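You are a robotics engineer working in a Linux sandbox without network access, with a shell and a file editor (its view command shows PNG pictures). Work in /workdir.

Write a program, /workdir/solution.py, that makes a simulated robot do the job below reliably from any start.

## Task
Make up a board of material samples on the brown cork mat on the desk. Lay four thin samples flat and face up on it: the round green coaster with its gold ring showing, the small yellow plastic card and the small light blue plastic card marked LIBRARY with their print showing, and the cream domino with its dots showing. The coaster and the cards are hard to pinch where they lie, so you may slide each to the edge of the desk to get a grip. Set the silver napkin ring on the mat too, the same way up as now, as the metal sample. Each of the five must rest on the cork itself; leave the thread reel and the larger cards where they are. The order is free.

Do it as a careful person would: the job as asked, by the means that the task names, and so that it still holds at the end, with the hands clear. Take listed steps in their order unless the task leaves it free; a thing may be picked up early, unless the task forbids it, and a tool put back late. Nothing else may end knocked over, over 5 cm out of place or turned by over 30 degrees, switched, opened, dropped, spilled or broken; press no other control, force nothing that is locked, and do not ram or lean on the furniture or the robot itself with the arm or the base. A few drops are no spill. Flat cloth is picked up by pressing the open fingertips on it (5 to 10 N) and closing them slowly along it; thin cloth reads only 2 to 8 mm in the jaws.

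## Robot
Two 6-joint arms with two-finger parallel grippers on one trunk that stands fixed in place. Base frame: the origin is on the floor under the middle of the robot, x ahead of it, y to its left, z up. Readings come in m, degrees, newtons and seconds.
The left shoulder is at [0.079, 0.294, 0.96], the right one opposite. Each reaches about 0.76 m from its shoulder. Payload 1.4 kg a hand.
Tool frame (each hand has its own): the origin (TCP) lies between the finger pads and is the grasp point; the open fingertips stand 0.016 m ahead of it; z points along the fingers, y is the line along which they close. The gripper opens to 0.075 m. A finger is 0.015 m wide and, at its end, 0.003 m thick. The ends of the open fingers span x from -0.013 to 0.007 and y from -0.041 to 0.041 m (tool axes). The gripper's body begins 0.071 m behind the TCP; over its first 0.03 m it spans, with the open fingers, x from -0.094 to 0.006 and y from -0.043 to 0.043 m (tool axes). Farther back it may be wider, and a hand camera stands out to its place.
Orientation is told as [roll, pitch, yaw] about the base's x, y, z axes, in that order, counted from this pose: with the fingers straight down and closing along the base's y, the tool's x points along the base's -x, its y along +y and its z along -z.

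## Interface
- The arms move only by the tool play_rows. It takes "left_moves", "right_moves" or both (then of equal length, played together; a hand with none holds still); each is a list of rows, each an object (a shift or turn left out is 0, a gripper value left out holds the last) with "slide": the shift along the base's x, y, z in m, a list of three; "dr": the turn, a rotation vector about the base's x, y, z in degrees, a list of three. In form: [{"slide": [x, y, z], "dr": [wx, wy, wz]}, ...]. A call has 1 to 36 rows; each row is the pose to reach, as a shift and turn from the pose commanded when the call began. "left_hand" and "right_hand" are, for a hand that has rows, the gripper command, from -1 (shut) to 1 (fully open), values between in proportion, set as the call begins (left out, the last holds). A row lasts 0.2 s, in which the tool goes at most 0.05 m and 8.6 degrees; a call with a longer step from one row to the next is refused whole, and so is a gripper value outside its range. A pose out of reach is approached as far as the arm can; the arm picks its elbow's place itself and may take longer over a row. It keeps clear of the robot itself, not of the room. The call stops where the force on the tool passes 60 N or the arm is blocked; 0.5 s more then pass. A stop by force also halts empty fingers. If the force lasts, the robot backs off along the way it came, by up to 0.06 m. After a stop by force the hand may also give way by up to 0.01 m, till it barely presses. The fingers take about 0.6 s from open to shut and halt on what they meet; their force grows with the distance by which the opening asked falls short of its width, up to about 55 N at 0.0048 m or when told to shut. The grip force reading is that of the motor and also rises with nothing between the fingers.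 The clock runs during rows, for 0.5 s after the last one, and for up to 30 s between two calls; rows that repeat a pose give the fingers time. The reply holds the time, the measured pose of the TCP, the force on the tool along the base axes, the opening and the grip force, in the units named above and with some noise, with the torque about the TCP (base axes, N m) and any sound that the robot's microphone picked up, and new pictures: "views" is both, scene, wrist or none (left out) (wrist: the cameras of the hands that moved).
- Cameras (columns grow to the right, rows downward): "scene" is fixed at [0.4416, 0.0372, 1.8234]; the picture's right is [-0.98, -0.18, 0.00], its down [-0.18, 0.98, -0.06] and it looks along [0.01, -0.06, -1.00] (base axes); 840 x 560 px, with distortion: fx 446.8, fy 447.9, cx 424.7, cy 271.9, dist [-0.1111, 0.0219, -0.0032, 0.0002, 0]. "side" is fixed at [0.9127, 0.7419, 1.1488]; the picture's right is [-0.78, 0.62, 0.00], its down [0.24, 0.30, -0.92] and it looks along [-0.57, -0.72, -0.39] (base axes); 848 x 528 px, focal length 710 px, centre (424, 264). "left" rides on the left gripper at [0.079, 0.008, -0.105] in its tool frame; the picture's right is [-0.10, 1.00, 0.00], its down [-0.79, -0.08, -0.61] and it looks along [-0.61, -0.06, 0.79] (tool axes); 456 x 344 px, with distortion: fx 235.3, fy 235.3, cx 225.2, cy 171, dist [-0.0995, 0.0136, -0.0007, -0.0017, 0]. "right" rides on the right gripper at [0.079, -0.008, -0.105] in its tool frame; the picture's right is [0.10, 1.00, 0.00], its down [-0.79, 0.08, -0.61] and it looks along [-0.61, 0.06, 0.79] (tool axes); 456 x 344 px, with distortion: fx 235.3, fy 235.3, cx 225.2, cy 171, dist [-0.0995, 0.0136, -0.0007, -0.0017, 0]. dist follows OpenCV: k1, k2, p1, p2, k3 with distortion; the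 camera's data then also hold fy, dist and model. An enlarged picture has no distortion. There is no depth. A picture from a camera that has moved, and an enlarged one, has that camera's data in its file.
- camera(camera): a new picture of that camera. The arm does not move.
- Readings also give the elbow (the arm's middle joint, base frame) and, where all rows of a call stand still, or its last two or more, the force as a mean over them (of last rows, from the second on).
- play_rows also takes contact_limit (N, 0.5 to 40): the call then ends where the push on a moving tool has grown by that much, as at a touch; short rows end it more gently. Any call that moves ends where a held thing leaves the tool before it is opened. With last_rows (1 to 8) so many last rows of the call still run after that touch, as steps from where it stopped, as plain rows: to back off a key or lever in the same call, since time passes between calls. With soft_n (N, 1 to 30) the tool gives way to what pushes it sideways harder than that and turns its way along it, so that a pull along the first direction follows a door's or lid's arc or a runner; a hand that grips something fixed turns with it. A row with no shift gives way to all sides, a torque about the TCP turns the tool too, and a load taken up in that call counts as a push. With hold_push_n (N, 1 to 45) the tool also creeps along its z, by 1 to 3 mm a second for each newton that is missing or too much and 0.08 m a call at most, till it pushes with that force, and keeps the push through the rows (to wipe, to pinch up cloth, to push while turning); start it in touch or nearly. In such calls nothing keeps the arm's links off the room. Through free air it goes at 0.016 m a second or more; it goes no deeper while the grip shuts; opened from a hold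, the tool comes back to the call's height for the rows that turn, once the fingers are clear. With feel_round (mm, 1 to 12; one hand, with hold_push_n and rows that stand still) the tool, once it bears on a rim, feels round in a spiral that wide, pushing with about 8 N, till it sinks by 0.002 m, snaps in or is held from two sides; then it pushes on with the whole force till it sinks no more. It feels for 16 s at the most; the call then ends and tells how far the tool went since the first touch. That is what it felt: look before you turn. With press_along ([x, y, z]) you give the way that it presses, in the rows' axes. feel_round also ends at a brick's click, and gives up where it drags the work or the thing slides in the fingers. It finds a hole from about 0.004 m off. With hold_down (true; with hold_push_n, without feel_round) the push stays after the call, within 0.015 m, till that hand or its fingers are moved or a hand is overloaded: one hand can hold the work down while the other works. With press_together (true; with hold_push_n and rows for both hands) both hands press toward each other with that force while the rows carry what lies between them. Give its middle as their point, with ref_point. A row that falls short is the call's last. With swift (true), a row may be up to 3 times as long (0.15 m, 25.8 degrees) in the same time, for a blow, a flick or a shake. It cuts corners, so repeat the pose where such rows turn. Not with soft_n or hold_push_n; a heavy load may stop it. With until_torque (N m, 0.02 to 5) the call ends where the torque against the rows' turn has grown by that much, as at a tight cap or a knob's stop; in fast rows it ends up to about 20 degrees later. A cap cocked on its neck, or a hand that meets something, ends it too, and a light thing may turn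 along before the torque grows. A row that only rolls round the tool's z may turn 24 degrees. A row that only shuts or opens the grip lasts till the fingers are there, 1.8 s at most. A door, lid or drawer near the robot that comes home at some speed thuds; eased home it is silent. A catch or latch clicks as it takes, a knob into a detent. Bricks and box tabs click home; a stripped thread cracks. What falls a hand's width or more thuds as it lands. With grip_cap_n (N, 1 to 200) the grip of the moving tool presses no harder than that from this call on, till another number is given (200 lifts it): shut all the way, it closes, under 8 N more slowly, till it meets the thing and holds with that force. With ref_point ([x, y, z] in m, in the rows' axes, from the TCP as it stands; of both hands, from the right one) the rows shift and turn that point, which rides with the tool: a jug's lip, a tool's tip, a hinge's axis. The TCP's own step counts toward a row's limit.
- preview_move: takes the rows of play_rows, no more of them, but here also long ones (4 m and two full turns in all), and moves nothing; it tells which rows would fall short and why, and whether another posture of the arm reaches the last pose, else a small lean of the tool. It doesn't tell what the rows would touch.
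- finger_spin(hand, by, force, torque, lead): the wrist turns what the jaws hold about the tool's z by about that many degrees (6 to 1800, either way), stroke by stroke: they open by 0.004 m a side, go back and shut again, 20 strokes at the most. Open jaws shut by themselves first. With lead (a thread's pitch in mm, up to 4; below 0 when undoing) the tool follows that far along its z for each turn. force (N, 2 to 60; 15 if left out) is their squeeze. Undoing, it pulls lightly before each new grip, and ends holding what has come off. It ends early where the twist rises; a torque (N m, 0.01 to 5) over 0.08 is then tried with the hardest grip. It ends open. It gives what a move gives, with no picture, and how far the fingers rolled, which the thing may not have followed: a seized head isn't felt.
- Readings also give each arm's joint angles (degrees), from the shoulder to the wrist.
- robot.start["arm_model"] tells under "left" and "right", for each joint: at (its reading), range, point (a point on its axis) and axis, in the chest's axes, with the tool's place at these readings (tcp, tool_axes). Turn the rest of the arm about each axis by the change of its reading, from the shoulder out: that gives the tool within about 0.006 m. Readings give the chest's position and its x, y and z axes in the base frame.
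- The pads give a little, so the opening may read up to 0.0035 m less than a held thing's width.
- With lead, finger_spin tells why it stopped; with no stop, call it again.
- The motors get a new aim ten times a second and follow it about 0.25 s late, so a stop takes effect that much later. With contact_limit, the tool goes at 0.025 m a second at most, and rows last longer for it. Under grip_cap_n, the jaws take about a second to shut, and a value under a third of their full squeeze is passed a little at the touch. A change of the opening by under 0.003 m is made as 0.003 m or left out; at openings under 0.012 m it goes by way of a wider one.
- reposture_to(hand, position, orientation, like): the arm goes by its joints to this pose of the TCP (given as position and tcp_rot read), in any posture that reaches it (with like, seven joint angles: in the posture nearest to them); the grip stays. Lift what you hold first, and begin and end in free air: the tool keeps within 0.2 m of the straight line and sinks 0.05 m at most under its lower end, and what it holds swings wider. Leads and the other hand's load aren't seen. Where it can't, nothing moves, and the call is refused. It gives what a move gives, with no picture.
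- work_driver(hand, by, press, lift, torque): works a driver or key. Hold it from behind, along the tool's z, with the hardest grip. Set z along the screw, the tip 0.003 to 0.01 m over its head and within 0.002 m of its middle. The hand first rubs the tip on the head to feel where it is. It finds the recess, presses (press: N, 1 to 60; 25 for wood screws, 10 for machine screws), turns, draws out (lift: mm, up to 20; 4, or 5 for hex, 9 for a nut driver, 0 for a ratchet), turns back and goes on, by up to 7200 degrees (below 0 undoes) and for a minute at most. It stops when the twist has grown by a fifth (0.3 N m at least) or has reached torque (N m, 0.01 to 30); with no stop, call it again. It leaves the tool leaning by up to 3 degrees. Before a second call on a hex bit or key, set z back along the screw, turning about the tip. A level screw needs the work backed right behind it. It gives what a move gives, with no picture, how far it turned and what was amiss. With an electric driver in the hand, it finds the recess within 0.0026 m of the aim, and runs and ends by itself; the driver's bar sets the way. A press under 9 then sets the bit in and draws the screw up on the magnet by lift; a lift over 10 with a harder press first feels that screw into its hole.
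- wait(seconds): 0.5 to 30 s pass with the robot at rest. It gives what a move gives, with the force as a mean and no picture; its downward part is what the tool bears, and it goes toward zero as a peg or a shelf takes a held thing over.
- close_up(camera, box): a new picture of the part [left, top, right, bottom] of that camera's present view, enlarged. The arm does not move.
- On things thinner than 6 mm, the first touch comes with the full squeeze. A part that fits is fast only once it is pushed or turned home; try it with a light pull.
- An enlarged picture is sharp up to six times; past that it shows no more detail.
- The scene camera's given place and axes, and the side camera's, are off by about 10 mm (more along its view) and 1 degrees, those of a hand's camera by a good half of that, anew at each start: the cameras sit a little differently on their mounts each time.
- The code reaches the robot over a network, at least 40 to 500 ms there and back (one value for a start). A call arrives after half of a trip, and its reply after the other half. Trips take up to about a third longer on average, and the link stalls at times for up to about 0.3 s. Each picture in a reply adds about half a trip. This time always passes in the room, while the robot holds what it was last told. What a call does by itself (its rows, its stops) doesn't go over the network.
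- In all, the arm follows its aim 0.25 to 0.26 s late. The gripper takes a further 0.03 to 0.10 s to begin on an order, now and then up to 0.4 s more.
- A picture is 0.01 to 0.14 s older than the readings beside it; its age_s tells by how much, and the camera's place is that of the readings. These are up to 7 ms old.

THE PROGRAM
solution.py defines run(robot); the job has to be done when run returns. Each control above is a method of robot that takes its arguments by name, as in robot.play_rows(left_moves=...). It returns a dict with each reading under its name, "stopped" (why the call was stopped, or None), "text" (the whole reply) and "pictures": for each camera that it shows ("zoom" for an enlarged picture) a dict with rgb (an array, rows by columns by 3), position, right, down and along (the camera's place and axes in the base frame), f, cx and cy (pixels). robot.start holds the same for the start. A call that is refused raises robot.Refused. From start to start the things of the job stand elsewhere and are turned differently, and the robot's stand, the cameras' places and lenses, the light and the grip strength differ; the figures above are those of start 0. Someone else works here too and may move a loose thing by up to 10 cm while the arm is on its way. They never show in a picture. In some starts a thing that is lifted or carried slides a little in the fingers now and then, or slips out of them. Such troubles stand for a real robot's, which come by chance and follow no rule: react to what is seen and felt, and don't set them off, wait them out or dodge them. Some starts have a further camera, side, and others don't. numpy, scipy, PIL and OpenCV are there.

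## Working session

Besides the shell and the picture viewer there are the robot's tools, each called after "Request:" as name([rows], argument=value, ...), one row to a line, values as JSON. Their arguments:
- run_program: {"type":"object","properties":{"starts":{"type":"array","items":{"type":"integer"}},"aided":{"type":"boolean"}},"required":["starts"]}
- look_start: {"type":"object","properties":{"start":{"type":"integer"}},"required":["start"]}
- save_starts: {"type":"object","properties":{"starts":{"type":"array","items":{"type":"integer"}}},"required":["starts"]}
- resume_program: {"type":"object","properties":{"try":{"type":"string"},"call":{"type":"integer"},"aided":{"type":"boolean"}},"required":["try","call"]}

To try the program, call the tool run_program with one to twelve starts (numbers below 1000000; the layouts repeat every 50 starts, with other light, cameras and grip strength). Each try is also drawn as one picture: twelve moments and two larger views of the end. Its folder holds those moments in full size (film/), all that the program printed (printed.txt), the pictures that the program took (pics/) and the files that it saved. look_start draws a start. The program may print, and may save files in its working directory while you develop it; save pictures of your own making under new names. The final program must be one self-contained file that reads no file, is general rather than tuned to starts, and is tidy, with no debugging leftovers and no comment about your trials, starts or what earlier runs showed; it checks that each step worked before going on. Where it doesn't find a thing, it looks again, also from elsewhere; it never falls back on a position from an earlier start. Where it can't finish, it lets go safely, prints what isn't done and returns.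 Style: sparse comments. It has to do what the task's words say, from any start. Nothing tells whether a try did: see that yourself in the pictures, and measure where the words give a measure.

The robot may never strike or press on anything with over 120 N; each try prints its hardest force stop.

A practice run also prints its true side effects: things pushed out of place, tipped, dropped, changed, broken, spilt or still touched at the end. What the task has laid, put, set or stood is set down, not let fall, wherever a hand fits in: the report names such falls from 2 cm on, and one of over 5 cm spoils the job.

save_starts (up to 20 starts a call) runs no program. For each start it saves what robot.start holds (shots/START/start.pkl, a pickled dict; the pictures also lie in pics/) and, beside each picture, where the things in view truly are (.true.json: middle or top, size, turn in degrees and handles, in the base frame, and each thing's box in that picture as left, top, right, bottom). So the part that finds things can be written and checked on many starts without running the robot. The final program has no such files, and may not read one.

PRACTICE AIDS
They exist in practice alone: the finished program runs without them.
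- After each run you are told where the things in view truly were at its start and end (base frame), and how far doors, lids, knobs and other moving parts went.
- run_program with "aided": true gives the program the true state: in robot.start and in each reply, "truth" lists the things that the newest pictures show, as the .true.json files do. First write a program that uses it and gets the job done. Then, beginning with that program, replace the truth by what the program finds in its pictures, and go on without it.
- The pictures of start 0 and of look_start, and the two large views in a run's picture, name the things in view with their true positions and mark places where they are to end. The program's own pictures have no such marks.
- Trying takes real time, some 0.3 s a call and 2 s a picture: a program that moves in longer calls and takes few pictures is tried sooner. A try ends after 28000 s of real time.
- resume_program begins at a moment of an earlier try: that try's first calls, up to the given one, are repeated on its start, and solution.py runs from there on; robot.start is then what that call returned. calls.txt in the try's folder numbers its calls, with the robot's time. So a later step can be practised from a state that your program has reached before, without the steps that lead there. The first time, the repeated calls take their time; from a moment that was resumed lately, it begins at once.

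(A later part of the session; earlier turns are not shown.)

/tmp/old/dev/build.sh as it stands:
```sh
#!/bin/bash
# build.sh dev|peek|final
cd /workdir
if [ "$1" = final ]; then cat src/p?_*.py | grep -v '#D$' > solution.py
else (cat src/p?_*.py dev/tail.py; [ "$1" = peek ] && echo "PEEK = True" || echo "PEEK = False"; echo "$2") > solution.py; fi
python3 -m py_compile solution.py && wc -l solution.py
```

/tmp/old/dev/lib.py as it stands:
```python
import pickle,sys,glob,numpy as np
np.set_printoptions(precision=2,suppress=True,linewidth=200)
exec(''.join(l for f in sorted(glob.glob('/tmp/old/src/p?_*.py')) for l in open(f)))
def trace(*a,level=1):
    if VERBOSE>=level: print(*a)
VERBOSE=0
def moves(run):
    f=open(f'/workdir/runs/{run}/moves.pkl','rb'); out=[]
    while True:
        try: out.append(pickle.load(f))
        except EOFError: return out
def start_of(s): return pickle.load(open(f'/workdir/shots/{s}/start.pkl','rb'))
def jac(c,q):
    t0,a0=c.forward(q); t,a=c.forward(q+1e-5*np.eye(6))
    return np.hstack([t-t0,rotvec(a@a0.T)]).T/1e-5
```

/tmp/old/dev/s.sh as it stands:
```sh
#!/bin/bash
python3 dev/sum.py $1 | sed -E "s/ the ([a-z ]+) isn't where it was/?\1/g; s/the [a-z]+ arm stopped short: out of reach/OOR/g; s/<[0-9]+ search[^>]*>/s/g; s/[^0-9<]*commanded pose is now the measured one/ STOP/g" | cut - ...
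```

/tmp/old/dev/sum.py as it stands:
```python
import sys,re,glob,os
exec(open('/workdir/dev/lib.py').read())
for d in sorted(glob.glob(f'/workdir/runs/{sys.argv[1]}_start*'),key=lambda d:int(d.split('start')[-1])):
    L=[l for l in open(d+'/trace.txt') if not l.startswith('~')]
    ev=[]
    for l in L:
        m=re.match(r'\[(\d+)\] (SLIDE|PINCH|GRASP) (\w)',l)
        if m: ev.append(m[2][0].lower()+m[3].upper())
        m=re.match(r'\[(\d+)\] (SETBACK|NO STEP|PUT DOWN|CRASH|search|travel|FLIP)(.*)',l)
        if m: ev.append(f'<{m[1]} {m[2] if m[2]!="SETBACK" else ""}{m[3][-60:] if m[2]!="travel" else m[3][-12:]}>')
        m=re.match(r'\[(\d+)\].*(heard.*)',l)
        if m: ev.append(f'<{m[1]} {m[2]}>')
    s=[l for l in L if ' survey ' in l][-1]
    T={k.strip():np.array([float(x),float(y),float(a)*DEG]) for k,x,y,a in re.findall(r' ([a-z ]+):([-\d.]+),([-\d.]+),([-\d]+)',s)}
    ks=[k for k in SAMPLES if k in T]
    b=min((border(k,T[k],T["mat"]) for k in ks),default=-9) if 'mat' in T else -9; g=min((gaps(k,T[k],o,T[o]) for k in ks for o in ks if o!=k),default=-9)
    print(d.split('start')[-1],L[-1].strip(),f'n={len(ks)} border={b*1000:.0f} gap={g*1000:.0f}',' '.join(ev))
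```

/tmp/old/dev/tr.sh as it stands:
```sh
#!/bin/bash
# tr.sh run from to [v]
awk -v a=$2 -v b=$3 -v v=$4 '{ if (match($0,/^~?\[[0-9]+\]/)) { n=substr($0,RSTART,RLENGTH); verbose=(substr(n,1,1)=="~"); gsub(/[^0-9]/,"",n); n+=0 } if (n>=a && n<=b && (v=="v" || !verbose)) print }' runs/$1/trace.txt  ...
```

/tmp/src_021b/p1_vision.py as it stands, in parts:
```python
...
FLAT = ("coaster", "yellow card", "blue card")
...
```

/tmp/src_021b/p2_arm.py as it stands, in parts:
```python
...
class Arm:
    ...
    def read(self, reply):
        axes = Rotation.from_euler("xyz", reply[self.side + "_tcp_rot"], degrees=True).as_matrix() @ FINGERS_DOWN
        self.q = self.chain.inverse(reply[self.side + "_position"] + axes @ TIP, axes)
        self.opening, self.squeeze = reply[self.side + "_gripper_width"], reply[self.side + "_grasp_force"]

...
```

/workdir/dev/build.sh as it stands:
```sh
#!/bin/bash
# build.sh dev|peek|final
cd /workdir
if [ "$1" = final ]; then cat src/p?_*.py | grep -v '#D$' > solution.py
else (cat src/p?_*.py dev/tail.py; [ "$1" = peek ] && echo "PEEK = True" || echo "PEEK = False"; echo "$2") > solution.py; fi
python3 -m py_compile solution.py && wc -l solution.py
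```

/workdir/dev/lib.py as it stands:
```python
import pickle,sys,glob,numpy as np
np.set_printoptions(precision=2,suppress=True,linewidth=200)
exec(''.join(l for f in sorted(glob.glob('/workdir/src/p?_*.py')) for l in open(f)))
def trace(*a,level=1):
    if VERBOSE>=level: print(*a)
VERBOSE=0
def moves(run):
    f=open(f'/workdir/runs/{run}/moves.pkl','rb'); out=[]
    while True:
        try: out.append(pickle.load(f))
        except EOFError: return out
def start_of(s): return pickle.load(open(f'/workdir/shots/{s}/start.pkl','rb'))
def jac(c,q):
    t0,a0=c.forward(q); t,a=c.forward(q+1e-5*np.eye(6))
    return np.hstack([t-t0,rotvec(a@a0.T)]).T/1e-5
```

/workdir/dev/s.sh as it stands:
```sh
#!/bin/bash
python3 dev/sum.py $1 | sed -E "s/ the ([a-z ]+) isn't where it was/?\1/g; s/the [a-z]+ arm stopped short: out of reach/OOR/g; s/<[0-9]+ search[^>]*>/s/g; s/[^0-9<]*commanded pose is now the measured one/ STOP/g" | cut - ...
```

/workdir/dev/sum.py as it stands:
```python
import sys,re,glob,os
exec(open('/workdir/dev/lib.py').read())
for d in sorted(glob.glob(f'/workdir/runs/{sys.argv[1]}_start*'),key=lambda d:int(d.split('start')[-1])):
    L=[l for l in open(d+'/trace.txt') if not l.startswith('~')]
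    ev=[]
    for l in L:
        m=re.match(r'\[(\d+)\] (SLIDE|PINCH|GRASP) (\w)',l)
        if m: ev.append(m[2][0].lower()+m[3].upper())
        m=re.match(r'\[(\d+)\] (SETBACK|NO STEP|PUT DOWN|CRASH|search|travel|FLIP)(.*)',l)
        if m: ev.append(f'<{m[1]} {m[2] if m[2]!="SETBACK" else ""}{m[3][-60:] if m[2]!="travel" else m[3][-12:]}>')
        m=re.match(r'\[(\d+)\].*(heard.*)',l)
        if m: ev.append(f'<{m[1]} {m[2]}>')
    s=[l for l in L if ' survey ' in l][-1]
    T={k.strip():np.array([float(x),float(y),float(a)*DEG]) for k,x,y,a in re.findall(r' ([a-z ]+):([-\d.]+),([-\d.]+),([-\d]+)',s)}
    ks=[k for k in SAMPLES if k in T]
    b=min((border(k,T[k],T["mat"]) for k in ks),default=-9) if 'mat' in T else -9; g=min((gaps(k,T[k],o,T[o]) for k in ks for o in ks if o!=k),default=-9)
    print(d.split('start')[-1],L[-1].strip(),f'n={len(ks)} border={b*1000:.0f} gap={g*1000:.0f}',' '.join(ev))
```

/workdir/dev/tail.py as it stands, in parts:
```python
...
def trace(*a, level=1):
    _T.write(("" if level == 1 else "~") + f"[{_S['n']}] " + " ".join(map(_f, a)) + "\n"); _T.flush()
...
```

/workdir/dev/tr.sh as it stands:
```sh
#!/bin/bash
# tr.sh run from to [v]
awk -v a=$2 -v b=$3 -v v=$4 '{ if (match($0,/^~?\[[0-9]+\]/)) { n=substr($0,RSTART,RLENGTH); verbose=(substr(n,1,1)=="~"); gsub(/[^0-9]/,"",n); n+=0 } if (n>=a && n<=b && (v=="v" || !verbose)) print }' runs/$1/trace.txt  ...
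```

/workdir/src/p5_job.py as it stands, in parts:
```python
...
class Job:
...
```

Request:
run_program(starts=[122,123,124,125,127,128,129,130,131,132,133,134])

```text
start 122: the program ran to its end; ended at 467 s after 252 calls; force stops 0; side effects: none; picture: runs/027_start122/film.png
truly, at the start (base frame, m): coaster middle [0.499, -0.25, 0.735], turned -107.0 degrees; cork mat middle [0.509, 0.085, 0.736], turned 168.0 degrees; expired card middle [0.401, -0.377, 0.733], turned -168.0 degrees; expired card middle [0.492, 0.345, 0.733], turned 156.0 degrees; domino middle [0.632, -0.199, 0.736], turned 162.0 degrees; napkin ring middle [0.512, 0.252, 0.746], turned -81.0 degrees; lesson bill middle [0.664, -0.595, 0.733], turned -101.0 degrees; thread reel middle [0.592, -0.287, 0.755], turned 175.0 degrees; recipe card middle [0.671, -0.404, 0.733], turned -92.0 degrees
truly, at the end (base frame, m): coaster middle [0.472, 0.13, 0.742], turned -71.0 degrees; cork mat middle [0.509, 0.085, 0.736], turned 168.0 degrees; expired card middle [0.537, 0.049, 0.74], turned -112.0 degrees; expired card middle [0.596, 0.117, 0.74], turned 161.0 degrees; domino middle [0.446, 0.042, 0.743], turned 166.0 degrees; napkin ring middle [0.589, 0.007, 0.753], turned -99.0 degrees
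truly, parts that move: label printer power button slides from 0 (shut) to 2 (open) mm: -0 at the start, -0 to -0 on the way, -0 at the end; label printer z key slides from 0 (shut) to 2 (open) mm: -0 at the start, -0 to -0 on the way, -0 at the end; battery tester test button slides from 0 (shut) to 2 (open) mm: -0 at the start, -0 to -0 on the way, -0 at the end; label printer clear button slides from 0 (shut) to 2 (open) mm: -0 at the start, -0 to -0 on the way, -0 at the end; label printer x key slides from 0 (shut) to 2 (open) mm: -0 at the start, -0 to -0 on the way, -0 at the end; label printer c key slides from 0 (shut) to 2 (open) mm: -0 at the start, -0 to -0 on the way, -0 at the end; label printer v key slides from 0 (shut) to 2 (open) mm: -0 at the start, -0 to -0 on the way, -0 at the end; label printer b key slides from 0 (shut) to 2 (open) mm: -0 at the start, -0 to -0 on the way, -0 at the end

start 123: the program ran to its end; ended at 512 s after 245 calls; force stops 0; side effects: none; picture: runs/027_start123/film.png
truly, at the start (base frame, m): coaster middle [0.528, -0.103, 0.74], turned 106.0 degrees; cork mat middle [0.519, 0.165, 0.741], turned 179.0 degrees; expired card middle [0.571, -0.278, 0.738], turned -56.0 degrees; expired card middle [0.501, 0.482, 0.738], turned -112.0 degrees; domino middle [0.631, -0.097, 0.741], turned 69.0 degrees; napkin ring middle [0.52, 0.332, 0.751], turned 169.0 degrees; label printer power button middle [0.736, 0.056, 0.77], slid to -0.0 (shut 0.0, open 0.002); rechargeable battery middle [0.676, 0.442, 0.762], turned -84.0 degrees
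truly, at the end (base frame, m): coaster middle [0.463, 0.179, 0.747], turned 142.0 degrees; cork mat middle [0.519, 0.165, 0.741], turned 179.0 degrees; expired card middle [0.59, 0.126, 0.745], turned 1.0 degrees; expired card middle [0.575, 0.2, 0.745], turned -163.0 degrees; domino middle [0.446, 0.102, 0.748], turned 180.0 degrees; napkin ring middle [0.508, 0.105, 0.758], turned 161.0 degrees
truly, parts that move: label printer power button slides from 0 (shut) to 2 (open) mm: -0 at the start, -0 to -0 on the way, -0 at the end; label printer z key slides from 0 (shut) to 2 (open) mm: -0 at the start, -0 to -0 on the way, -0 at the end; label printer x key slides from 0 (shut) to 2 (open) mm: -0 at the start, -0 to -0 on the way, -0 at the end; label printer clear button slides from 0 (shut) to 2 (open) mm: -0 at the start, -0 to -0 on the way, -0 at the end; label printer a key slides from 0 (shut) to 2 (open) mm: -0 at the start, -0 to -0 on the way, -0 at the end; battery tester test button slides from 0 (shut) to 2 (open) mm: -0 at the start, -0 to -0 on the way, -0 at the end; laminator power switch turns from 0 (shut) to 20 (open) degrees: 0 at the start, 0 to 0 on the way, 0 at the end; label printer c key slides from 0 (shut) to 2 (open) mm: -0 at the start, -0 to -0 on the way, -0 at the end

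start 124: the program ran to its end; ended at 475 s after 270 calls; force stops 0; side effects: none; picture: runs/027_start124/film.png
truly, at the start (base frame, m): coaster middle [0.51, -0.153, 0.73], turned 2.0 degrees; cork mat middle [0.605, 0.076, 0.731], turned -97.0 degrees; expired card middle [0.587, -0.325, 0.728], turned -49.0 degrees; expired card middle [0.514, 0.28, 0.728], turned 141.0 degrees; domino middle [0.674, -0.238, 0.731], turned 152.0 degrees; napkin ring middle [0.696, 0.327, 0.741], turned -148.0 degrees
truly, at the end (base frame, m): coaster middle [0.641, 0.003, 0.737], turned 40.0 degrees; cork mat middle [0.605, 0.076, 0.731], turned -97.0 degrees; expired card middle [0.579, 0.09, 0.735], turned 4.0 degrees; expired card middle [0.655, 0.138, 0.735], turned 102.0 degrees; domino middle [0.549, -0.015, 0.738], turned 173.0 degrees; napkin ring middle [0.563, 0.165, 0.748], turned -152.0 degrees
truly, parts that move: label printer power button slides from 0 (shut) to 2 (open) mm: -0 at the start, -0 to -0 on the way, -0 at the end; label printer z key slides from 0 (shut) to 2 (open) mm: -0 at the start, -0 to -0 on the way, -0 at the end; label printer x key slides from 0 (shut) to 2 (open) mm: -0 at the start, -0 to -0 on the way, -0 at the end; label printer clear button slides from 0 (shut) to 2 (open) mm: -0 at the start, -0 to -0 on the way, -0 at the end; label printer c key slides from 0 (shut) to 2 (open) mm: -0 at the start, -0 to -0 on the way, -0 at the end; label printer a key slides from 0 (shut) to 2 (open) mm: -0 at the start, -0 to -0 on the way, -0 at the end; label printer s key slides from 0 (shut) to 2 (open) mm: -0 at the start, -0 to -0 on the way, -0 at the end; label printer v key slides from 0 (shut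) to 2 (open) mm: -0 at the start, -0 to -0 on the way, -0 at the end

start 125: the program ran to its end; ended at 505 s after 293 calls; force stops 0; side effects: none; picture: runs/027_start125/film.png
truly, at the start (base frame, m): coaster middle [0.455, -0.084, 0.746], turned -26.0 degrees; cork mat middle [0.501, 0.114, 0.747], turned -176.0 degrees; expired card middle [0.527, -0.3, 0.744], turned 14.0 degrees; expired card middle [0.461, 0.267, 0.744], turned 5.0 degrees; domino middle [0.496, -0.218, 0.747], turned 43.0 degrees; napkin ring middle [0.491, 0.357, 0.757], turned -164.0 degrees; thread reel middle [0.625, -0.247, 0.766], turned -175.0 degrees; label printer clear button middle [0.708, -0.119, 0.776], slid to -0.0 (shut 0.0, open 0.002); label printer print button middle [0.714, -0.189, 0.776], slid to -0.0 (shut 0.0, open 0.002); label printer power button middle [0.701, -0.039, 0.776], slid to -0.0 (shut 0.0, open 0.002); label printer n key middle [0.738, -0.143, 0.776], slid to -0.0 (shut 0.0, open 0.002); label printer b key middle [0.737, -0.123, 0.776], slid to -0.0 (shut 0.0, open 0.002); label printer m key middle [0.74, -0.163, 0.776], slid to -0.0 (shut 0.0, open 0.002); label printer v key middle [0.735, -0.102, 0.776], slid to -0.0 (shut 0.0, open 0.002); label printer c key middle [0.733, -0.082, 0.776], slid to -0.0 (shut 0.0, open 0.002); label printer x key middle [0.731, -0.061, 0.776], slid to -0.0 (shut 0.0, open 0.002)
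truly, at the end (base frame, m): coaster middle [0.444, 0.082, 0.753], turned -2.0 degrees; cork mat middle [0.502, 0.115, 0.747], turned -176.0 degrees; expired card middle [0.566, 0.084, 0.751], turned 12.0 degrees; expired card middle [0.567, 0.17, 0.751], turned 6.0 degrees; domino middle [0.409, 0.162, 0.754], turned 52.0 degrees; napkin ring middle [0.479, 0.168, 0.764], turned -170.0 degrees
truly, parts that move: label printer clear button slides from 0 (shut) to 2 (open) mm: -0 at the start, -0 to -0 on the way, -0 at the end; label printer print button slides from 0 (shut) to 2 (open) mm: -0 at the start, -0 to -0 on the way, -0 at the end; label printer power button slides from 0 (shut) to 2 (open) mm: -0 at the start, -0 to -0 on the way, -0 at the end; label printer n key slides from 0 (shut) to 2 (open) mm: -0 at the start, -0 to -0 on the way, -0 at the end; label printer b key slides from 0 (shut) to 2 (open) mm: -0 at the start, -0 to -0 on the way, -0 at the end; label printer m key slides from 0 (shut) to 2 (open) mm: -0 at the start, -0 to -0 on the way, -0 at the end; label printer v key slides from 0 (shut) to 2 (open) mm: -0 at the start, -0 to -0 on the way, -0 at the end; label printer c key slides from 0 (shut) to 2 (open) mm: -0 at the start, -0 to -0 on the way, -0 at the end
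Looking again: the coaster isn't where it was.

start 127: the program ran to its end; ended at 477 s after 257 calls; force stops 0; side effects: none; picture: runs/027_start127/film.png
truly, at the start (base frame, m): coaster middle [0.456, -0.179, 0.74], turned 119.0 degrees; cork mat middle [0.455, 0.092, 0.74], turned -87.0 degrees; expired card middle [0.524, -0.345, 0.737], turned -82.0 degrees; expired card middle [0.508, 0.402, 0.737], turned -44.0 degrees; domino middle [0.629, -0.086, 0.741], turned -86.0 degrees; napkin ring middle [0.535, 0.271, 0.751], turned 49.0 degrees; thread reel middle [0.597, -0.278, 0.759], turned 179.0 degrees
truly, at the end (base frame, m): coaster middle [0.481, 0.159, 0.747], turned 130.0 degrees; cork mat middle [0.455, 0.092, 0.74], turned -88.0 degrees; expired card middle [0.424, 0.017, 0.744], turned -83.0 degrees; expired card middle [0.512, 0.027, 0.744], turned -77.0 degrees; domino middle [0.397, 0.164, 0.748], turned -90.0 degrees; napkin ring middle [0.411, 0.097, 0.758], turned 54.0 degrees
truly, parts that move: battery tester test button slides from 0 (shut) to 2 (open) mm: -0 at the start, -0 to -0 on the way, -0 at the end; laminator power switch turns from 0 (shut) to 20 (open) degrees: -0 at the start, -0 to -0 on the way, -0 at the end; label printer power button slides from 0 (shut) to 2 (open) mm: -0 at the start, -0 to -0 on the way, -0 at the end; label printer clear button slides from 0 (shut) to 2 (open) mm: -0 at the start, -0 to -0 on the way, -0 at the end; label printer z key slides from 0 (shut) to 2 (open) mm: -0 at the start, -0 to -0 on the way, -0 at the end; label printer x key slides from 0 (shut) to 2 (open) mm: -0 at the start, -0 to -0 on the way, -0 at the end; label printer c key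 slides from 0 (shut) to 2 (open) mm: -0 at the start, -0 to -0 on the way, -0 at the end; label printer v key slides from 0 (shut) to 2 (open) mm: -0 at the start, -0 to -0 on the way, -0 at the end
Looking again: the coaster isn't where it was.

start 128: the program ran to its end; ended at 508 s after 246 calls; force stops 0; side effects: none; picture: runs/027_start128/film.png
truly, at the start (base frame, m): coaster middle [0.516, -0.164, 0.728], turned -79.0 degrees; cork mat middle [0.574, 0.074, 0.729], turned -92.0 degrees; expired card middle [0.56, -0.448, 0.726], turned 41.0 degrees; expired card middle [0.454, 0.305, 0.726], turned 100.0 degrees; domino middle [0.64, -0.167, 0.729], turned -106.0 degrees; napkin ring middle [0.543, 0.315, 0.739], turned -140.0 degrees; thread reel middle [0.644, -0.309, 0.748], turned -180.0 degrees; label printer clear button middle [0.737, -0.189, 0.758], slid to -0.0 (shut 0.0, open 0.002); label printer power button middle [0.737, -0.109, 0.758], slid to -0.0 (shut 0.0, open 0.002); label printer print button middle [0.737, -0.259, 0.758], slid to -0.0 (shut 0.0, open 0.002); label printer v key middle [0.765, -0.174, 0.758], slid to -0.0 (shut 0.0, open 0.002); label printer c key middle [0.765, -0.153, 0.758], slid to -0.0 (shut 0.0, open 0.002); label printer b key middle [0.765, -0.194, 0.758], slid to -0.0 (shut 0.0, open 0.002); label printer x key middle [0.765, -0.133, 0.758], slid to -0.0 (shut 0.0, open 0.002); label printer n key middle [0.765, -0.215, 0.758], slid to -0.0 (shut 0.0, open 0.002); label printer z key middle [0.765, -0.112, 0.758], slid to -0.0 (shut 0.0, open 0.002)
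truly, at the end (base frame, m): coaster middle [0.604, 0.012, 0.735], turned -41.0 degrees; cork mat middle [0.574, 0.074, 0.729], turned -92.0 degrees; expired card middle [0.535, 0.144, 0.733], turned 86.0 degrees; expired card middle [0.617, 0.135, 0.733], turned 84.0 degrees; domino middle [0.513, -0.009, 0.736], turned -97.0 degrees; napkin ring middle [0.522, 0.06, 0.746], turned -141.0 degrees
truly, parts that move: label printer clear button slides from 0 (shut) to 2 (open) mm: -0 at the start, -0 to -0 on the way, -0 at the end; label printer power button slides from 0 (shut) to 2 (open) mm: -0 at the start, -0 to -0 on the way, -0 at the end; label printer print button slides from 0 (shut) to 2 (open) mm: -0 at the start, -0 to -0 on the way, -0 at the end; label printer v key slides from 0 (shut) to 2 (open) mm: -0 at the start, -0 to -0 on the way, -0 at the end; label printer c key slides from 0 (shut) to 2 (open) mm: -0 at the start, -0 to -0 on the way, -0 at the end; label printer b key slides from 0 (shut) to 2 (open) mm: -0 at the start, -0 to -0 on the way, -0 at the end; label printer x key slides from 0 (shut) to 2 (open) mm: -0 at the start, -0 to -0 on the way, -0 at the end; label printer n key slides from 0 (shut) to 2 (open) mm: -0 at the start, -0 to -0 on the way, -0 at the end

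start 129: the program ran to its end; ended at 509 s after 309 calls; force stops 0; side effects: none; picture: runs/027_start129/film.png
truly, at the start (base frame, m): coaster middle [0.558, -0.083, 0.731], turned 92.0 degrees; cork mat middle [0.601, 0.125, 0.732], turned -85.0 degrees; expired card middle [0.592, -0.255, 0.729], turned 3.0 degrees; expired card middle [0.55, 0.47, 0.729], turned 71.0 degrees; domino middle [0.613, -0.167, 0.732], turned 161.0 degrees; napkin ring middle [0.706, 0.333, 0.742], turned -57.0 degrees; thread reel middle [0.687, -0.23, 0.751], turned -180.0 degrees; label printer clear button middle [0.78, -0.11, 0.761], slid to -0.0 (shut 0.0, open 0.002); label printer print button middle [0.781, -0.18, 0.761], slid to -0.0 (shut 0.0, open 0.002)
truly, at the end (base frame, m): coaster middle [0.632, 0.058, 0.738], turned 147.0 degrees; cork mat middle [0.601, 0.125, 0.732], turned -85.0 degrees; expired card middle [0.547, 0.193, 0.736], turned 91.0 degrees; expired card middle [0.636, 0.192, 0.736], turned 94.0 degrees; domino middle [0.553, 0.019, 0.739], turned -171.0 degrees; napkin ring middle [0.552, 0.105, 0.749], turned -58.0 degrees
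truly, parts that move: label printer clear button slides from 0 (shut) to 2 (open) mm: -0 at the start, -0 to -0 on the way, -0 at the end; label printer print button slides from 0 (shut) to 2 (open) mm: -0 at the start, -0 to -0 on the way, -0 at the end; label printer power button slides from 0 (shut) to 2 (open) mm: -0 at the start, -0 to -0 on the way, -0 at the end; battery tester test button slides from 0 (shut) to 2 (open) mm: -0 at the start, -0 to -0 on the way, -0 at the end; laminator power switch turns from 0 (shut) to 20 (open) degrees: -0 at the start, -0 to -0 on the way, -0 at the end; label printer z key slides from 0 (shut) to 2 (open) mm: -0 at the start, -0 to -0 on the way, -0 at the end; label printer x key slides from 0 (shut) to 2 (open) mm: -0 at the start, -0 to -0 on the way, -0 at the end; label printer c key slides from 0 (shut) to 2 (open) mm: -0 at the start, -0 to -0 on the way, -0 at the end
Looking again: the coaster isn't where it was.

start 130: the program ran to its end; ended at 429 s after 209 calls; force stops 0; side effects: none; picture: runs/027_start130/film.png
truly, at the start (base frame, m): coaster middle [0.502, -0.102, 0.745], turned 87.0 degrees; cork mat middle [0.505, 0.167, 0.746], turned -71.0 degrees; expired card middle [0.523, -0.338, 0.743], turned 56.0 degrees; expired card middle [0.418, 0.411, 0.743], turned -179.0 degrees; domino middle [0.64, -0.108, 0.746], turned 162.0 degrees; napkin ring middle [0.523, 0.42, 0.756], turned 72.0 degrees; rechargeable battery middle [0.654, 0.412, 0.767], turned -83.0 degrees; rechargeable battery middle [0.648, 0.461, 0.767], turned -83.0 degrees
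truly, at the end (base frame, m): coaster middle [0.551, 0.113, 0.752], turned 139.0 degrees; cork mat middle [0.506, 0.17, 0.746], turned -71.0 degrees; expired card middle [0.448, 0.151, 0.75], turned 100.0 degrees; expired card middle [0.521, 0.243, 0.75], turned 122.0 degrees; domino middle [0.484, 0.052, 0.753], turned -156.0 degrees; napkin ring middle [0.431, 0.234, 0.763], turned 69.0 degrees
truly, parts that move: label printer power button slides from 0 (shut) to 2 (open) mm: -0 at the start, -0 to -0 on the way, -0 at the end; label printer z key slides from 0 (shut) to 2 (open) mm: -0 at the start, -0 to -0 on the way, -0 at the end; battery tester test button slides from 0 (shut) to 2 (open) mm: -0 at the start, -0 to -0 on the way, -0 at the end; label printer clear button slides from 0 (shut) to 2 (open) mm: -0 at the start, -0 to -0 on the way, -0 at the end; label printer x key slides from 0 (shut) to 2 (open) mm: -0 at the start, -0 to -0 on the way, -0 at the end; label printer c key slides from 0 (shut) to 2 (open) mm: -0 at the start, -0 to -0 on the way, -0 at the end; label printer v key slides from 0 (shut) to 2 (open) mm: -0 at the start, -0 to -0 on the way, -0 at the end; label printer a key slides from 0 (shut) to 2 (open) mm: -0 at the start, -0 to -0 on the way, -0 at the end

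start 131: the program ran to its end; ended at 589 s after 275 calls; force stops 0; side effects: none; picture: runs/027_start131/film.png
truly, at the start (base frame, m): coaster middle [0.462, -0.288, 0.745], turned -123.0 degrees; cork mat middle [0.528, 0.031, 0.745], turned 101.0 degrees; expired card middle [0.503, -0.478, 0.742], turned -170.0 degrees; expired card middle [0.574, 0.298, 0.742], turned -31.0 degrees; domino middle [0.616, -0.272, 0.746], turned 18.0 degrees; napkin ring middle [0.477, 0.237, 0.756], turned 69.0 degrees; rechargeable battery middle [0.727, 0.207, 0.766], turned -95.0 degrees; rechargeable battery middle [0.731, 0.256, 0.766], turned -95.0 degrees; rechargeable battery middle [0.772, 0.203, 0.766], turned -95.0 degrees; thread reel middle [0.599, -0.374, 0.764], turned 175.0 degrees; mobile phone middle [0.772, 0.082, 0.746], turned -95.0 degrees; rechargeable battery middle [0.776, 0.252, 0.766], turned -95.0 degrees
truly, at the end (base frame, m): coaster middle [0.574, -0.027, 0.752], turned -109.0 degrees; cork mat middle [0.528, 0.031, 0.745], turned 101.0 degrees; expired card middle [0.474, 0.085, 0.749], turned -87.0 degrees; expired card middle [0.556, 0.097, 0.749], turned -77.0 degrees; domino middle [0.486, 0.001, 0.753], turned 8.0 degrees; napkin ring middle [0.489, -0.065, 0.763], turned 43.0 degrees; thread reel middle [0.599, -0.374, 0.764], turned 175.0 degrees
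truly, parts that move: label printer power button slides from 0 (shut) to 2 (open) mm: -0 at the start, -0 to -0 on the way, -0 at the end; label printer z key slides from 0 (shut) to 2 (open) mm: -0 at the start, -0 to -0 on the way, -0 at the end; label printer clear button slides from 0 (shut) to 2 (open) mm: -0 at the start, -0 to -0 on the way, -0 at the end; label printer x key slides from 0 (shut) to 2 (open) mm: -0 at the start, -0 to -0 on the way, -0 at the end; label printer c key slides from 0 (shut) to 2 (open) mm: -0 at the start, -0 to -0 on the way, -0 at the end; label printer a key slides from 0 (shut) to 2 (open) mm: -0 at the start, -0 to -0 on the way, -0 at the end; battery tester test button slides from 0 (shut) to 2 (open) mm: -0 at the start, -0 to -0 on the way, -0 at the end; laminator power switch turns from 0 (shut) to 20 (open) degrees: 0 at the start, 0 to 0 on the way, 0 at the end
Looking again: the coaster isn't where it was.

start 132: the program ran to its end; ended at 505 s after 271 calls; force stops 0; side effects: none; picture: runs/027_start132/film.png
truly, at the start (base frame, m): coaster middle [0.452, -0.047, 0.746], turned 121.0 degrees; cork mat middle [0.487, 0.143, 0.746], turned 2.0 degrees; expired card middle [0.554, -0.363, 0.743], turned -108.0 degrees; expired card middle [0.51, 0.386, 0.743], turned 76.0 degrees; domino middle [0.549, -0.243, 0.747], turned -60.0 degrees; napkin ring middle [0.595, 0.375, 0.757], turned 96.0 degrees; thread reel middle [0.628, -0.268, 0.765], turned -177.0 degrees
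truly, at the end (base frame, m): coaster middle [0.557, 0.12, 0.753], turned -171.0 degrees; cork mat middle [0.487, 0.144, 0.746], turned 2.0 degrees; expired card middle [0.411, 0.178, 0.75], turned -95.0 degrees; expired card middle [0.442, 0.089, 0.75], turned 4.0 degrees; domino middle [0.48, 0.167, 0.754], turned 53.0 degrees; napkin ring middle [0.572, 0.203, 0.764], turned 90.0 degrees
truly, parts that move: battery tester test button slides from 0 (shut) to 2 (open) mm: -0 at the start, -0 to -0 on the way, -0 at the end; laminator power switch turns from 0 (shut) to 20 (open) degrees: -0 at the start, -0 to -0 on the way, -0 at the end; label printer power button slides from 0 (shut) to 2 (open) mm: -0 at the start, -0 to -0 on the way, -0 at the end; label printer z key slides from 0 (shut) to 2 (open) mm: -0 at the start, -0 to -0 on the way, -0 at the end; label printer x key slides from 0 (shut) to 2 (open) mm: -0 at the start, -0 to -0 on the way, -0 at the end; label printer clear button slides from 0 (shut) to 2 (open) mm: -0 at the start, -0 to -0 on the way, -0 at the end; label printer c key slides from 0 (shut) to 2 (open) mm: -0 at the start, -0 to -0 on the way, -0 at the end; label printer a key slides from 0 (shut) to 2 (open) mm: -0 at the start, -0 to -0 on the way, -0 at the end
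Looking again: the coaster isn't where it was.

start 133: the program ran to its end; ended at 488 s after 248 calls; force stops 0; side effects: none; picture: runs/027_start133/film.png
truly, at the start (base frame, m): coaster middle [0.561, -0.192, 0.737], turned -177.0 degrees; cork mat middle [0.51, 0.189, 0.737], turned 101.0 degrees; expired card middle [0.586, -0.307, 0.734], turned 75.0 degrees; expired card middle [0.447, 0.412, 0.734], turned -113.0 degrees; domino middle [0.674, -0.16, 0.738], turned 134.0 degrees; napkin ring middle [0.604, 0.386, 0.748], turned -45.0 degrees; thread reel middle [0.671, -0.25, 0.756], turned -176.0 degrees
truly, at the end (base frame, m): coaster middle [0.549, 0.134, 0.744], turned -119.0 degrees; cork mat middle [0.51, 0.189, 0.737], turned 101.0 degrees; expired card middle [0.459, 0.25, 0.741], turned 89.0 degrees; expired card middle [0.54, 0.255, 0.741], turned -84.0 degrees; domino middle [0.47, 0.096, 0.745], turned 106.0 degrees; napkin ring middle [0.456, 0.168, 0.755], turned -56.0 degrees
truly, parts that move: label printer power button slides from 0 (shut) to 2 (open) mm: -0 at the start, -0 to -0 on the way, -0 at the end; label printer z key slides from 0 (shut) to 2 (open) mm: -0 at the start, -0 to -0 on the way, -0 at the end; label printer x key slides from 0 (shut) to 2 (open) mm: -0 at the start, -0 to -0 on the way, -0 at the end; label printer clear button slides from 0 (shut) to 2 (open) mm: -0 at the start, -0 to -0 on the way, -0 at the end; battery tester test button slides from 0 (shut) to 2 (open) mm: -0 at the start, -0 to -0 on the way, -0 at the end; label printer c key slides from 0 (shut) to 2 (open) mm: -0 at the start, -0 to -0 on the way, -0 at the end; label printer v key slides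 from 0 (shut) to 2 (open) mm: -0 at the start, -0 to -0 on the way, -0 at the end; label printer b key slides from 0 (shut) to 2 (open) mm: -0 at the start, -0 to -0 on the way, -0 at the end
Looking again: the yellow card isn't where it was.

start 134: the program ran to its end; ended at 443 s after 241 calls; force stops 0; side effects: none; picture: runs/027_start134/film.png
truly, at the start (base frame, m): coaster middle [0.518, -0.115, 0.739], turned -17.0 degrees; cork mat middle [0.482, 0.101, 0.74], turned 91.0 degrees; expired card middle [0.532, -0.286, 0.737], turned 135.0 degrees; expired card middle [0.477, 0.424, 0.737], turned -167.0 degrees; domino middle [0.557, -0.21, 0.74], turned 32.0 degrees; napkin ring middle [0.541, 0.32, 0.75], turned 172.0 degrees; thread reel middle [0.638, -0.219, 0.759], turned -178.0 degrees; lesson bill middle [0.751, -0.514, 0.737], turned -94.0 degrees
truly, at the end (base frame, m): coaster middle [0.497, 0.101, 0.746], turned 20.0 degrees; cork mat middle [0.482, 0.101, 0.74], turned 91.0 degrees; expired card middle [0.516, 0.014, 0.744], turned -179.0 degrees; expired card middle [0.515, 0.192, 0.744], turned -180.0 degrees; domino middle [0.429, 0.024, 0.747], turned 90.0 degrees; napkin ring middle [0.431, 0.184, 0.757], turned 172.0 degrees
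truly, parts that move: label printer power button slides from 0 (shut) to 2 (open) mm: -0 at the start, -0 to -0 on the way, -0 at the end; battery tester test button slides from 0 (shut) to 2 (open) mm: -0 at the start, -0 to -0 on the way, -0 at the end; laminator power switch turns from 0 (shut) to 20 (open) degrees: -0 at the start, -0 to -0 on the way, -0 at the end; label printer clear button slides from 0 (shut) to 2 (open) mm: -0 at the start, -0 to -0 on the way, -0 at the end; label printer z key slides from 0 (shut) to 2 (open) mm: -0 at the start, -0 to -0 on the way, -0 at the end; label printer x key slides from 0 (shut) to 2 (open) mm: -0 at the start, -0 to -0 on the way, -0 at the end; label printer c key slides from 0 (shut) to 2 (open) mm: -0 at the start, -0 to -0 on the way, -0 at the end; label printer print button slides from 0 (shut) to 2 (open) mm: -0 at the start, -0 to -0 on the way, -0 at the end
```

```bash
cd /workdir; dev/s.sh 027
```

```text
122 [252] cpu 50.51 n=5 border=6 gap=13 sC pC sY s pY sB pB gD gR
123 [245] cpu 52.93 n=5 border=10 gap=10 sC pC sY pY sB sB pB gD gR
124 [270] cpu 53.38 n=5 border=1 gap=11 sC pC sY sY pY sB sB pB gD gR
125 [293] cpu 58.06 n=5 border=14 gap=20 sC <61 ?coaster> sC pC sY sY sY pY sB sB pB gD gR
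127 [257] cpu 55.05 n=5 border=6 gap=16 sC <58 ?coaster> sC pC <108 NO STEP yellow card right 0.0> sB sB pB <170 NO STEP yellow card right 0.0> sY pY gD gR
128 [246] cpu 47.85 n=5 border=16 gap=20 sC pC sY pY sB sB pB gD gR
129 [309] cpu 64.22 n=5 border=12 gap=15 sC pC <80 ?coaster> pC sY sY pY sB sB sB pB gD gR
130 [209] cpu 44.42 n=5 border=2 gap=18 sC pC sY pY sB pB gD gR
131 [275] cpu 61.43 n=5 border=12 gap=19 sC <60 ?coaster> sC sC pC sY pY sB pB gD gR
132 [271] cpu 56.49 n=5 border=11 gap=15 sC <65 ?coaster> sC pC sY pY <163 NO STEP blue card left 0.0> sB sB pB gD gR
133 [248] cpu 60.24 n=5 border=14 gap=17 sC pC sY <113 ?yellow card> sY pY sB pB gD gR
134 [241] cpu 52.45 n=5 border=11 gap=12 sC pC sY sY pY sB pB gD gR
```

```bash
cd /workdir && python3 dev/rel.py 026; python3 dev/rel.py 027; python3 dev/rel.py 022;  cat dev/rel.py | head -30; for s in 124 130 110 120; do ls runs/02[67]_start$s/pics | grep -c side; done
```

```text
110 c+6-0 y+5+2 b+4-1 d-2-0 r-5+1
111 y-5+4 c-1-2 b-1-8 d-3+1 r-1+1
112 c+5+4 y-1+5 b-3+6 d-1-1 r-5+3
113 c-8+1 y+0-1 b+1-5 d+1-1 r+8+1
114 c+11-1 y+2-2 b-4+0 d+1-2 r-7+4
115 c-4-2 y-1-1 b-1+2 d+0+0 r+3-0
116 c+11+1 y+4+6 b+2-1 d-0+5 r-4+1
117 c-2+2 y-7-3 b+1+4 d+3+1 r+0+1
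118 c-6+0 y-3+1 b+1-3 d+2+1 r-1+2
119 c-3-0 y-10+6 b+1+1 d+2+5 r-5+0
120 c-4-1 y-0+3 b-4-7 d-5-0 r-4+1
121 c-48+0 y-7+2 b-3-5 d+2-5 r+2+3
122 c+11+0 y+7+1 b+3-6 d+1-1 r-8-1
123 c+10-1 y+6+1 b+4-6 d+2-0 r-5-2
124 c+10+5 y+3-6 b-1+2 d+2-2 r-4-1
125 c-4+4 y+1-1 b-3+1 d+5+4 r-0-0
127 c-6-3 b+5-3 y+1+3 d+1+1 r-5-0
128 c+3-2 y+1-3 b-3-3 d+2-3 r-3+2
129 c-3-3 y-1+5 b-3-4 d+3-1 r-4+1
130 c-8-0 y-5+0 b-7+3 d+2-0 r-3+0
131 c+4-1 y-3+4 b+0-2 d-4-6 r-3+4
132 c+3+4 y-4+5 b-1+0 d-2-4 r-2+1
133 c-5-5 y+0+1 b-3-3 d-2-3 r-2+1
134 c+4-1 y+1+4 b-2+1 d+5-4 r-2-0
88 c+3-2 y+5+3 b-2+1 d+4-3 r-1-1
89 c-9-2 y-4+2 b-1-0 d+3-1 r-3+1
100 c+9-1 y-1-6 b+3-11 r-3+2
101 c+10-6 y+2-11 b+3-0 d+1-4 r-4-0
102 c-4-2 y+1-3 b-7+2 d+3-4 r-3+4
103 c-6-0 y-2+4 b+0-2 d+7+9 r-2+1
104 c+4+4 y+7-3 b-4-0 d+5-4 r-3-0
105 c+12-3 y+13-1 b+4+0 d+2-5 r-2+3
106 c-2-4 y-1+4 b-5-0 d+4-1 r+6-1
107 c-2+1 y+2+0 b-5+4 d-2-1 r-1-1
108 c-6-4 y+1+2 b+1+2 d+1-6 r-1+0
109 c-5+1 y+3-4 b-4-2 d-2+3 r-4+3
import sys,re,glob,numpy as np
np.set_printoptions(precision=0,suppress=True,linewidth=200)
def nums(s): return np.array([float(x) for x in re.findall(r'-?\d+\.?\d*',s)])
exec(open('/workdir/dev/lib.py').read()); np.set_printoptions(precision=0)
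N={'coaster':'coaster','yellow card':'expired card','blue card':'expired card','domino':'domino','ring':'napkin ring'}
for d in sorted(sum((glob.glob(f'/workdir/runs/{a}_start*') for a in sys.argv[1:]),[]),key=lambda d:int(d.split('start')[-1])):
    L=[l for l in open(d+'/trace.txt') if not l.startswith('~')]; M={m['n']:m for m in moves(d.split('/')[-1])}; c={s:Chain(start_of(0),s) for s in ('left','right')}
    out=[]
    for i,l in enumerate(L):
        m=re.match(r'\[(\d+)\] SET ([a-z ]+) \[(.*?)\] ([\d.]+)',l)
        if not m: continue
        j=next(k for k in range(i,len(L)) if ' survey ' in L[k])
        mv=M[int(m[1])+1]; f=forward(c[mv['side']].forward(mv['q'])[1])[:2]; B=np.array([f,turned(f,np.pi/2)])
        T=[nums(x.split(N[m[2]])[1]) for x in L[i:j] if 'TRUE '+N[m[2]] in x]
        e=re.search(m[2]+r':([-\d.]+),([-\d.]+)',L[j])
        if not e: continue
        err=B@(np.array([float(e[1]),float(e[2])])-nums(m[3])[:2])*1000
        s=f"{m[2][0]}{err[0]:+.0f}{err[1]:+.0f}"
        t=[x for x in T if x[4]>24]
        if t and m[2] in FLAT: s+=f"({(B@(T[-1]-t[-1])[:2])[0]*1000:+.0f} h{(t[-1]-T[-1])[2]*1000:.0f} r{(T[-1]-t[-1])[3]:.0f})"
        out.append(s)
    print(d.split('start')[-1],' '.join(out))
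2
2
2
2
```

```bash
cd /workdir && grep -n "SET coaster" runs/026_start121/trace.txt; dev/tr.sh 026_start121 66 112 v | grep -v -e 'outlined?' -e layout -e 'edge score' -e ' miss ' | cut -c1-170 | head -70; ls runs/026_start121/pics | grep -c side
```

```text
500:[81] SET coaster [ 0.49 -0.09  1.65] 54.0 [ 15.79 -45.72 125.51 -48.51  19.95  75.5 ]
~[66] play right 154.6 [ 0.4831 -0.2948 0.803 ] w 0.0428 0.0 F [1.7, 1.0, -3.4]
~[66] travel right [-49.38 -91.07 99.23 71.87 0.76 -4.31] arch 0.0 0
~[67] play right 159.8 [ 0.2446 -0.5056 0.939 ] w 0.0747 0.0 F [2.2, -2.0, 1.5]
[71] survey [0.9998 0.0175] 0.4368 mat:0.518,-0.027,90 coaster:0.464,-0.323,90 yellow card:0.551,-0.446,70 blue card:0.501,0.346,32 domino:0.589,-0.237,95 ring:0.638,0.25
[71] PINCH coaster right depth 0.0211 bite 0.0222 15.0 0.5509 [-33.19 -23.09 122.38 -65.4 62.91 55.33]
~[71] travel right [-40.91 -48.15 133.11 -40.31 68.82 43.56] arch 3.0 0
~[72] play right 169.4 [ 0.4031 -0.3492 0.8147] w 0.0747 0.1 F [-0.1, -2.3, 1.3]
[73] sight right [('coaster', 57, 0.93), ('yellow card', 22, 0.95)] [-0.3 0.92 2.32] [ 0.4623 0.2726 -0.1775]
[73] follow coaster 57 0.9649 [ 0.3994 -0.0125 0. -0.5505]
[73] there? coaster [ 0.3994 -0.0125]
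~[74] play right 172.1 [ 0.4035 -0.3526 0.7346] w 0.0377 0.1 F [-0.7, -2.7, 4.6]
~[75] play right 174.0 [ 0.4364 -0.327 0.7342] w 0.0377 0.1 F [-2.3, -1.0, 2.8]
~[76] play right 175.7 [ 0.4363 -0.3286 0.7343] w 0.0168 0.6 F [-0.9, -0.9, 2.6]
~[77] play right 177.4 [ 0.4369 -0.328 0.757 ] w 0.005 58.5 F [0.1, 0.2, -4.1]
[77] pinched 0.005 58.5 [ 0.0746 0.9361 -0.4543]
~[78] play right 178.9 [ 0.4568 -0.3285 0.7655] w 0.005 59.0 F [-1.6, 1.9, -3.2]
~[79] play right 187.9 [ 0.4708 -0.0921 0.7929] w 0.005 59.3 F [-1.1, -1.2, -1.0]
[80] follow mat 143 1.0 [-0.0723 -0.0492 0.0024 -0.3367]
[80] there? mat [-0.0723 -0.0492]
[81] sight right [('mat', 103, 1.0)] [-0.6835 -0.5955 -0.9614] [-0.1084 -0.3107 -0.1884]
[81] follow coaster 28 1.0 [ 0.39 -0.57 0. -1.74]
[81] SET coaster [ 0.49 -0.09 1.65] 54.0 [ 15.79 -45.72 125.51 -48.51 19.95 75.5 ]
~[82] play right 189.6 [ 0.4709 -0.0928 0.7889] w 0.005 58.7 F [-1.5, -0.4, 2.4]
~[83] play right 191.3 [ 0.472 -0.0915 0.7801] w 0.005 58.9 F [-2.3, -0.7, 4.9]
~[84] play right 192.8 [ 0.4726 -0.0923 0.7796] w 0.018 0.0 F [-1.9, -1.2, 2.7]
~[85] play right 195.3 [ 0.4652 -0.0961 0.7589] w 0.03 0.1 F [-0.7, -1.4, -1.8]
[85] lowered [-0.73 -0.34 -1.27]
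~[86] play right 197.4 [ 0.4476 -0.1114 0.76 ] w 0.03 0.0 F [2.8, 1.5, -1.6]
~[87] play right 199.1 [ 0.4334 -0.1207 0.8094] w 0.03 0.0 F [4.1, 2.3, -3.8]
~[87] travel right [-49.38 -91.07 99.23 71.87 0.76 -4.31] arch 0.0 0
~[88] play right 203.8 [ 0.2449 -0.507 0.9383] w 0.0747 0.0 F [1.5, -0.7, -1.7]
[92] survey [0.9998 0.0175] 0.4368 mat:0.518,-0.027,-90 yellow card:0.551,-0.446,70 blue card:0.501,0.346,32 domino:0.589,-0.237,95 ring:0.638,0.255,0 reel:0.662,-0.304,0
[92] SLIDE coaster right [ 0.4533 -0.1199 0.4873 -0.0939] [20. 70. 0.] -0.0198 0.0
~[92] travel left [-21. -47.33 81.39 13.78 0.23 -4.94] arch 0.0 0
~[93] play left 211.7 [0.5801 0.0994 0.7926] w 0.0 42.0 F [-5.0, 1.8, 0.6]
[94] sight left [('mat', 80, 1.0)] [0.9 2.11 2.78] [-0.0774 0.1164 0.0985]
[94] follow mat 80 1.0 [ 0.1746 -0.0784 -0.1479 -0.3743]
[94] there? mat [ 0.1746 -0.0784]
~[95] play left 214.3 [0.5982 0.0925 0.7519] w 0.0 41.5 F [-3.5, 1.3, 1.3]
~[96] play left 215.8 [0.6031 0.0923 0.747 ] w 0.0 42.1 F [-2.8, 0.8, 1.7]
~[97] play left 217.6 [0.6002 0.091 0.743 ] w 0.0 42.0 F [-1.9, 2.0, 8.4]
[97] pressed [-0.16 -0.8 -1.68]
~[97] travel right [ 27.64 -55.52 87.26 38.06 -0.91 3.78] arch 0.0 0
~[98] play right 222.6 [ 0.4529 -0.1116 0.799 ] w 0.0 41.8 F [-3.7, -3.2, 2.6]
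[99] sight right [('mat', 109, 1.0)] [-0.2444 -0.1669 -0.2174] [ 0.0483 -0.0154 0.0087]
[99] follow coaster 60 1.0 [-0.65 0.22 0. -1.02]
[99] there? coaster [-0.6545 0.2173]
~[100] play right 225.0 [ 0.4632 -0.1106 0.7576] w 0.0 41.6 F [-3.2, -2.3, 3.2]
~[101] play right 226.7 [ 0.4633 -0.1081 0.7516] w 0.0 41.8 F [-4.5, -2.5, 2.3]
~[102] play right 228.4 [ 0.4635 -0.1102 0.7506] w 0.0 41.8 F [-1.7, -1.0, 7.5]
[102] pressed [-0.71 -0.82 1.26]
[103] follow coaster 46 0.9783 [-0.87 -0.8 0. -2.77]
[103] there? coaster [-0.871 -0.7991]
~[104] play right 229.9 [ 0.4825 -0.0954 0.7511] w 0.0 42.2 F [-4.3, -4.6, 6.2]
[105] follow coaster 61 0.9836 [-0.31 -0.1 0. -2.78]
[105] slid [3.15 0.15 1.68] now [-15.28 -13.8 ] 0.0 slip 0.3294
~[106] play right 231.6 [ 0.4963 -0.0842 0.7507] w 0.0 41.7 F [-5.8, -4.3, 6.9]
[107] follow coaster 56 1.0 [-0.35 0.05 0. -3. ]
[107] slid [ 1.65 -1.08 1.32] now [-1.97 -1.48] 0.0 slip 0.3511
~[108] play right 232.9 [ 0.4967 -0.0835 0.7507] w 0.0 42.1 F [-5.9, -4.3, 7.0]
[109] follow coaster 52 1.0 [-0.42 -0. 0. -2.88]
[109] slid [ 0.26 -2.23 1.31] now [-1.46 -1.19] 0.0 slip 0.418
~[110] play right 234.7 [ 0.5001 -0.0847 0.7677] w 0.0 42.0 F [3.9, 1.7, -2.6]
~[111] play left 236.6 [0.5838 0.0981 0.7937] w 0.0 42.2 F [5.2, -0.6, -1.8]
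~[111] travel left [ 49.39 -91.06 99.24 71.84 -0.76 4.32] arch 0.0 0
~[112] play left 242.2 [0.25 0.4844 0.9365] w 0.075 0.1 F [0.8, -0.1, 0.3]
2
```

```bash
cd /workdir && cat > dev/x_rel.py <<'EOF'
SAMPLES_ = SAMPLES
_w = Job.work
def _work(self):
    global SAMPLES
    SAMPLES = FLAT
    _w(self)
Job.work = _work
EOF
python3 dev/rel.py 021 | grep -e '^84' -e '^79'; python3 - <<'EOF'
import re,glob,subprocess
for run in ('017','019','020','021','022','025','026','027'):
    out=subprocess.run(['python3','dev/rel.py',run],capture_output=True,text=True).stdout
    for l in out.splitlines():
        s=l.split()[0]
        for k,a,b in re.findall(r' ([cyb])([-+]\d+)([-+]\d+)',l):
            if int(a)<-9:
                t=open(f'runs/{run}_start{s}/trace.txt').read()
                name={'c':'coaster','y':'yellow card','b':'blue card'}[k]
                print(run,s,k,a,b,re.findall(f'PINCH {name}.*',t)[-1][:75],re.findall(f'SET {name}.*',t)[-1][-52:])
EOF
dev/build.sh peek "$(cat dev/x_rel.py)"
```

```text
79 c-1+2 y-16+1 b-8-5 d+8+1 r-4+0
84 c-2-1 y-27+10 b-2+1 d+5+4 r-3+1
019 59 b -10 -6 PINCH blue card left depth 0.0206 bite 0.0231 10.0 0.6052 [ 38.81 -20.39 11 63] 54.0 [  1.82 -30.26  69.13  17.68 -52.76 -39.16]
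019 62 c -12 +2 PINCH coaster right depth 0.014 bite 0.026 10.0 0.86 [ 37.84 -21.06 113.64  01] 54.0 [ 39.14 -29.64  72.4   -7.22 -25.6  -71.54]
019 64 b -10 +3 PINCH blue card left depth 0.0191 bite 0.0206 10.0 0.6526 [ 67.56 -19.66 11 74] 54.0 [  0.33 -17.4   43.45  40.11 -53.98 -28.64]
021 79 y -16 +1 PINCH yellow card right depth 0.0179 bite 0.0269 10.0 0.6873 [-43.3  -20.71 38] 54.0 [ 35.68 -26.34  71.25 -20.02   6.26  87.68]
021 81 b -10 -3 PINCH blue card left depth 0.0177 bite 0.0287 10.0 0.8208 [ 52.9  -19.36 10 79] 54.0 [ -4.5  -39.09  92.59 -13.78 -40.96 -62.96]
021 84 y -27 +10 PINCH yellow card right depth 0.0148 bite 0.0264 10.0 0.722 [ 48.47 -24.06  69] 54.0 [ 50.11 -39.22  98.74 -29.11  16.44 -99.11]
025 150 y -14 -3 PINCH yellow card right depth 0.0176 bite 0.023 10.0 0.642 [-35.27 -19.01 1 54] 54.0 [ 42.21 -32.44  83.13 -16.72  -9.75 100.29]
026 119 y -10 +6 PINCH yellow card right depth 0.0159 bite 0.0256 10.0 0.7749 [-56.24 -19.91 46] 54.0 [ 19.74 -37.65  92.26 -14.39  40.36  60.18]
026 121 c -48 +0 PINCH coaster right depth 0.0211 bite 0.0222 15.0 0.5509 [-33.19 -23.09 122 65] 54.0 [ 15.79 -45.72 125.51 -48.51  19.95  75.5 ]
1919 solution.py
```

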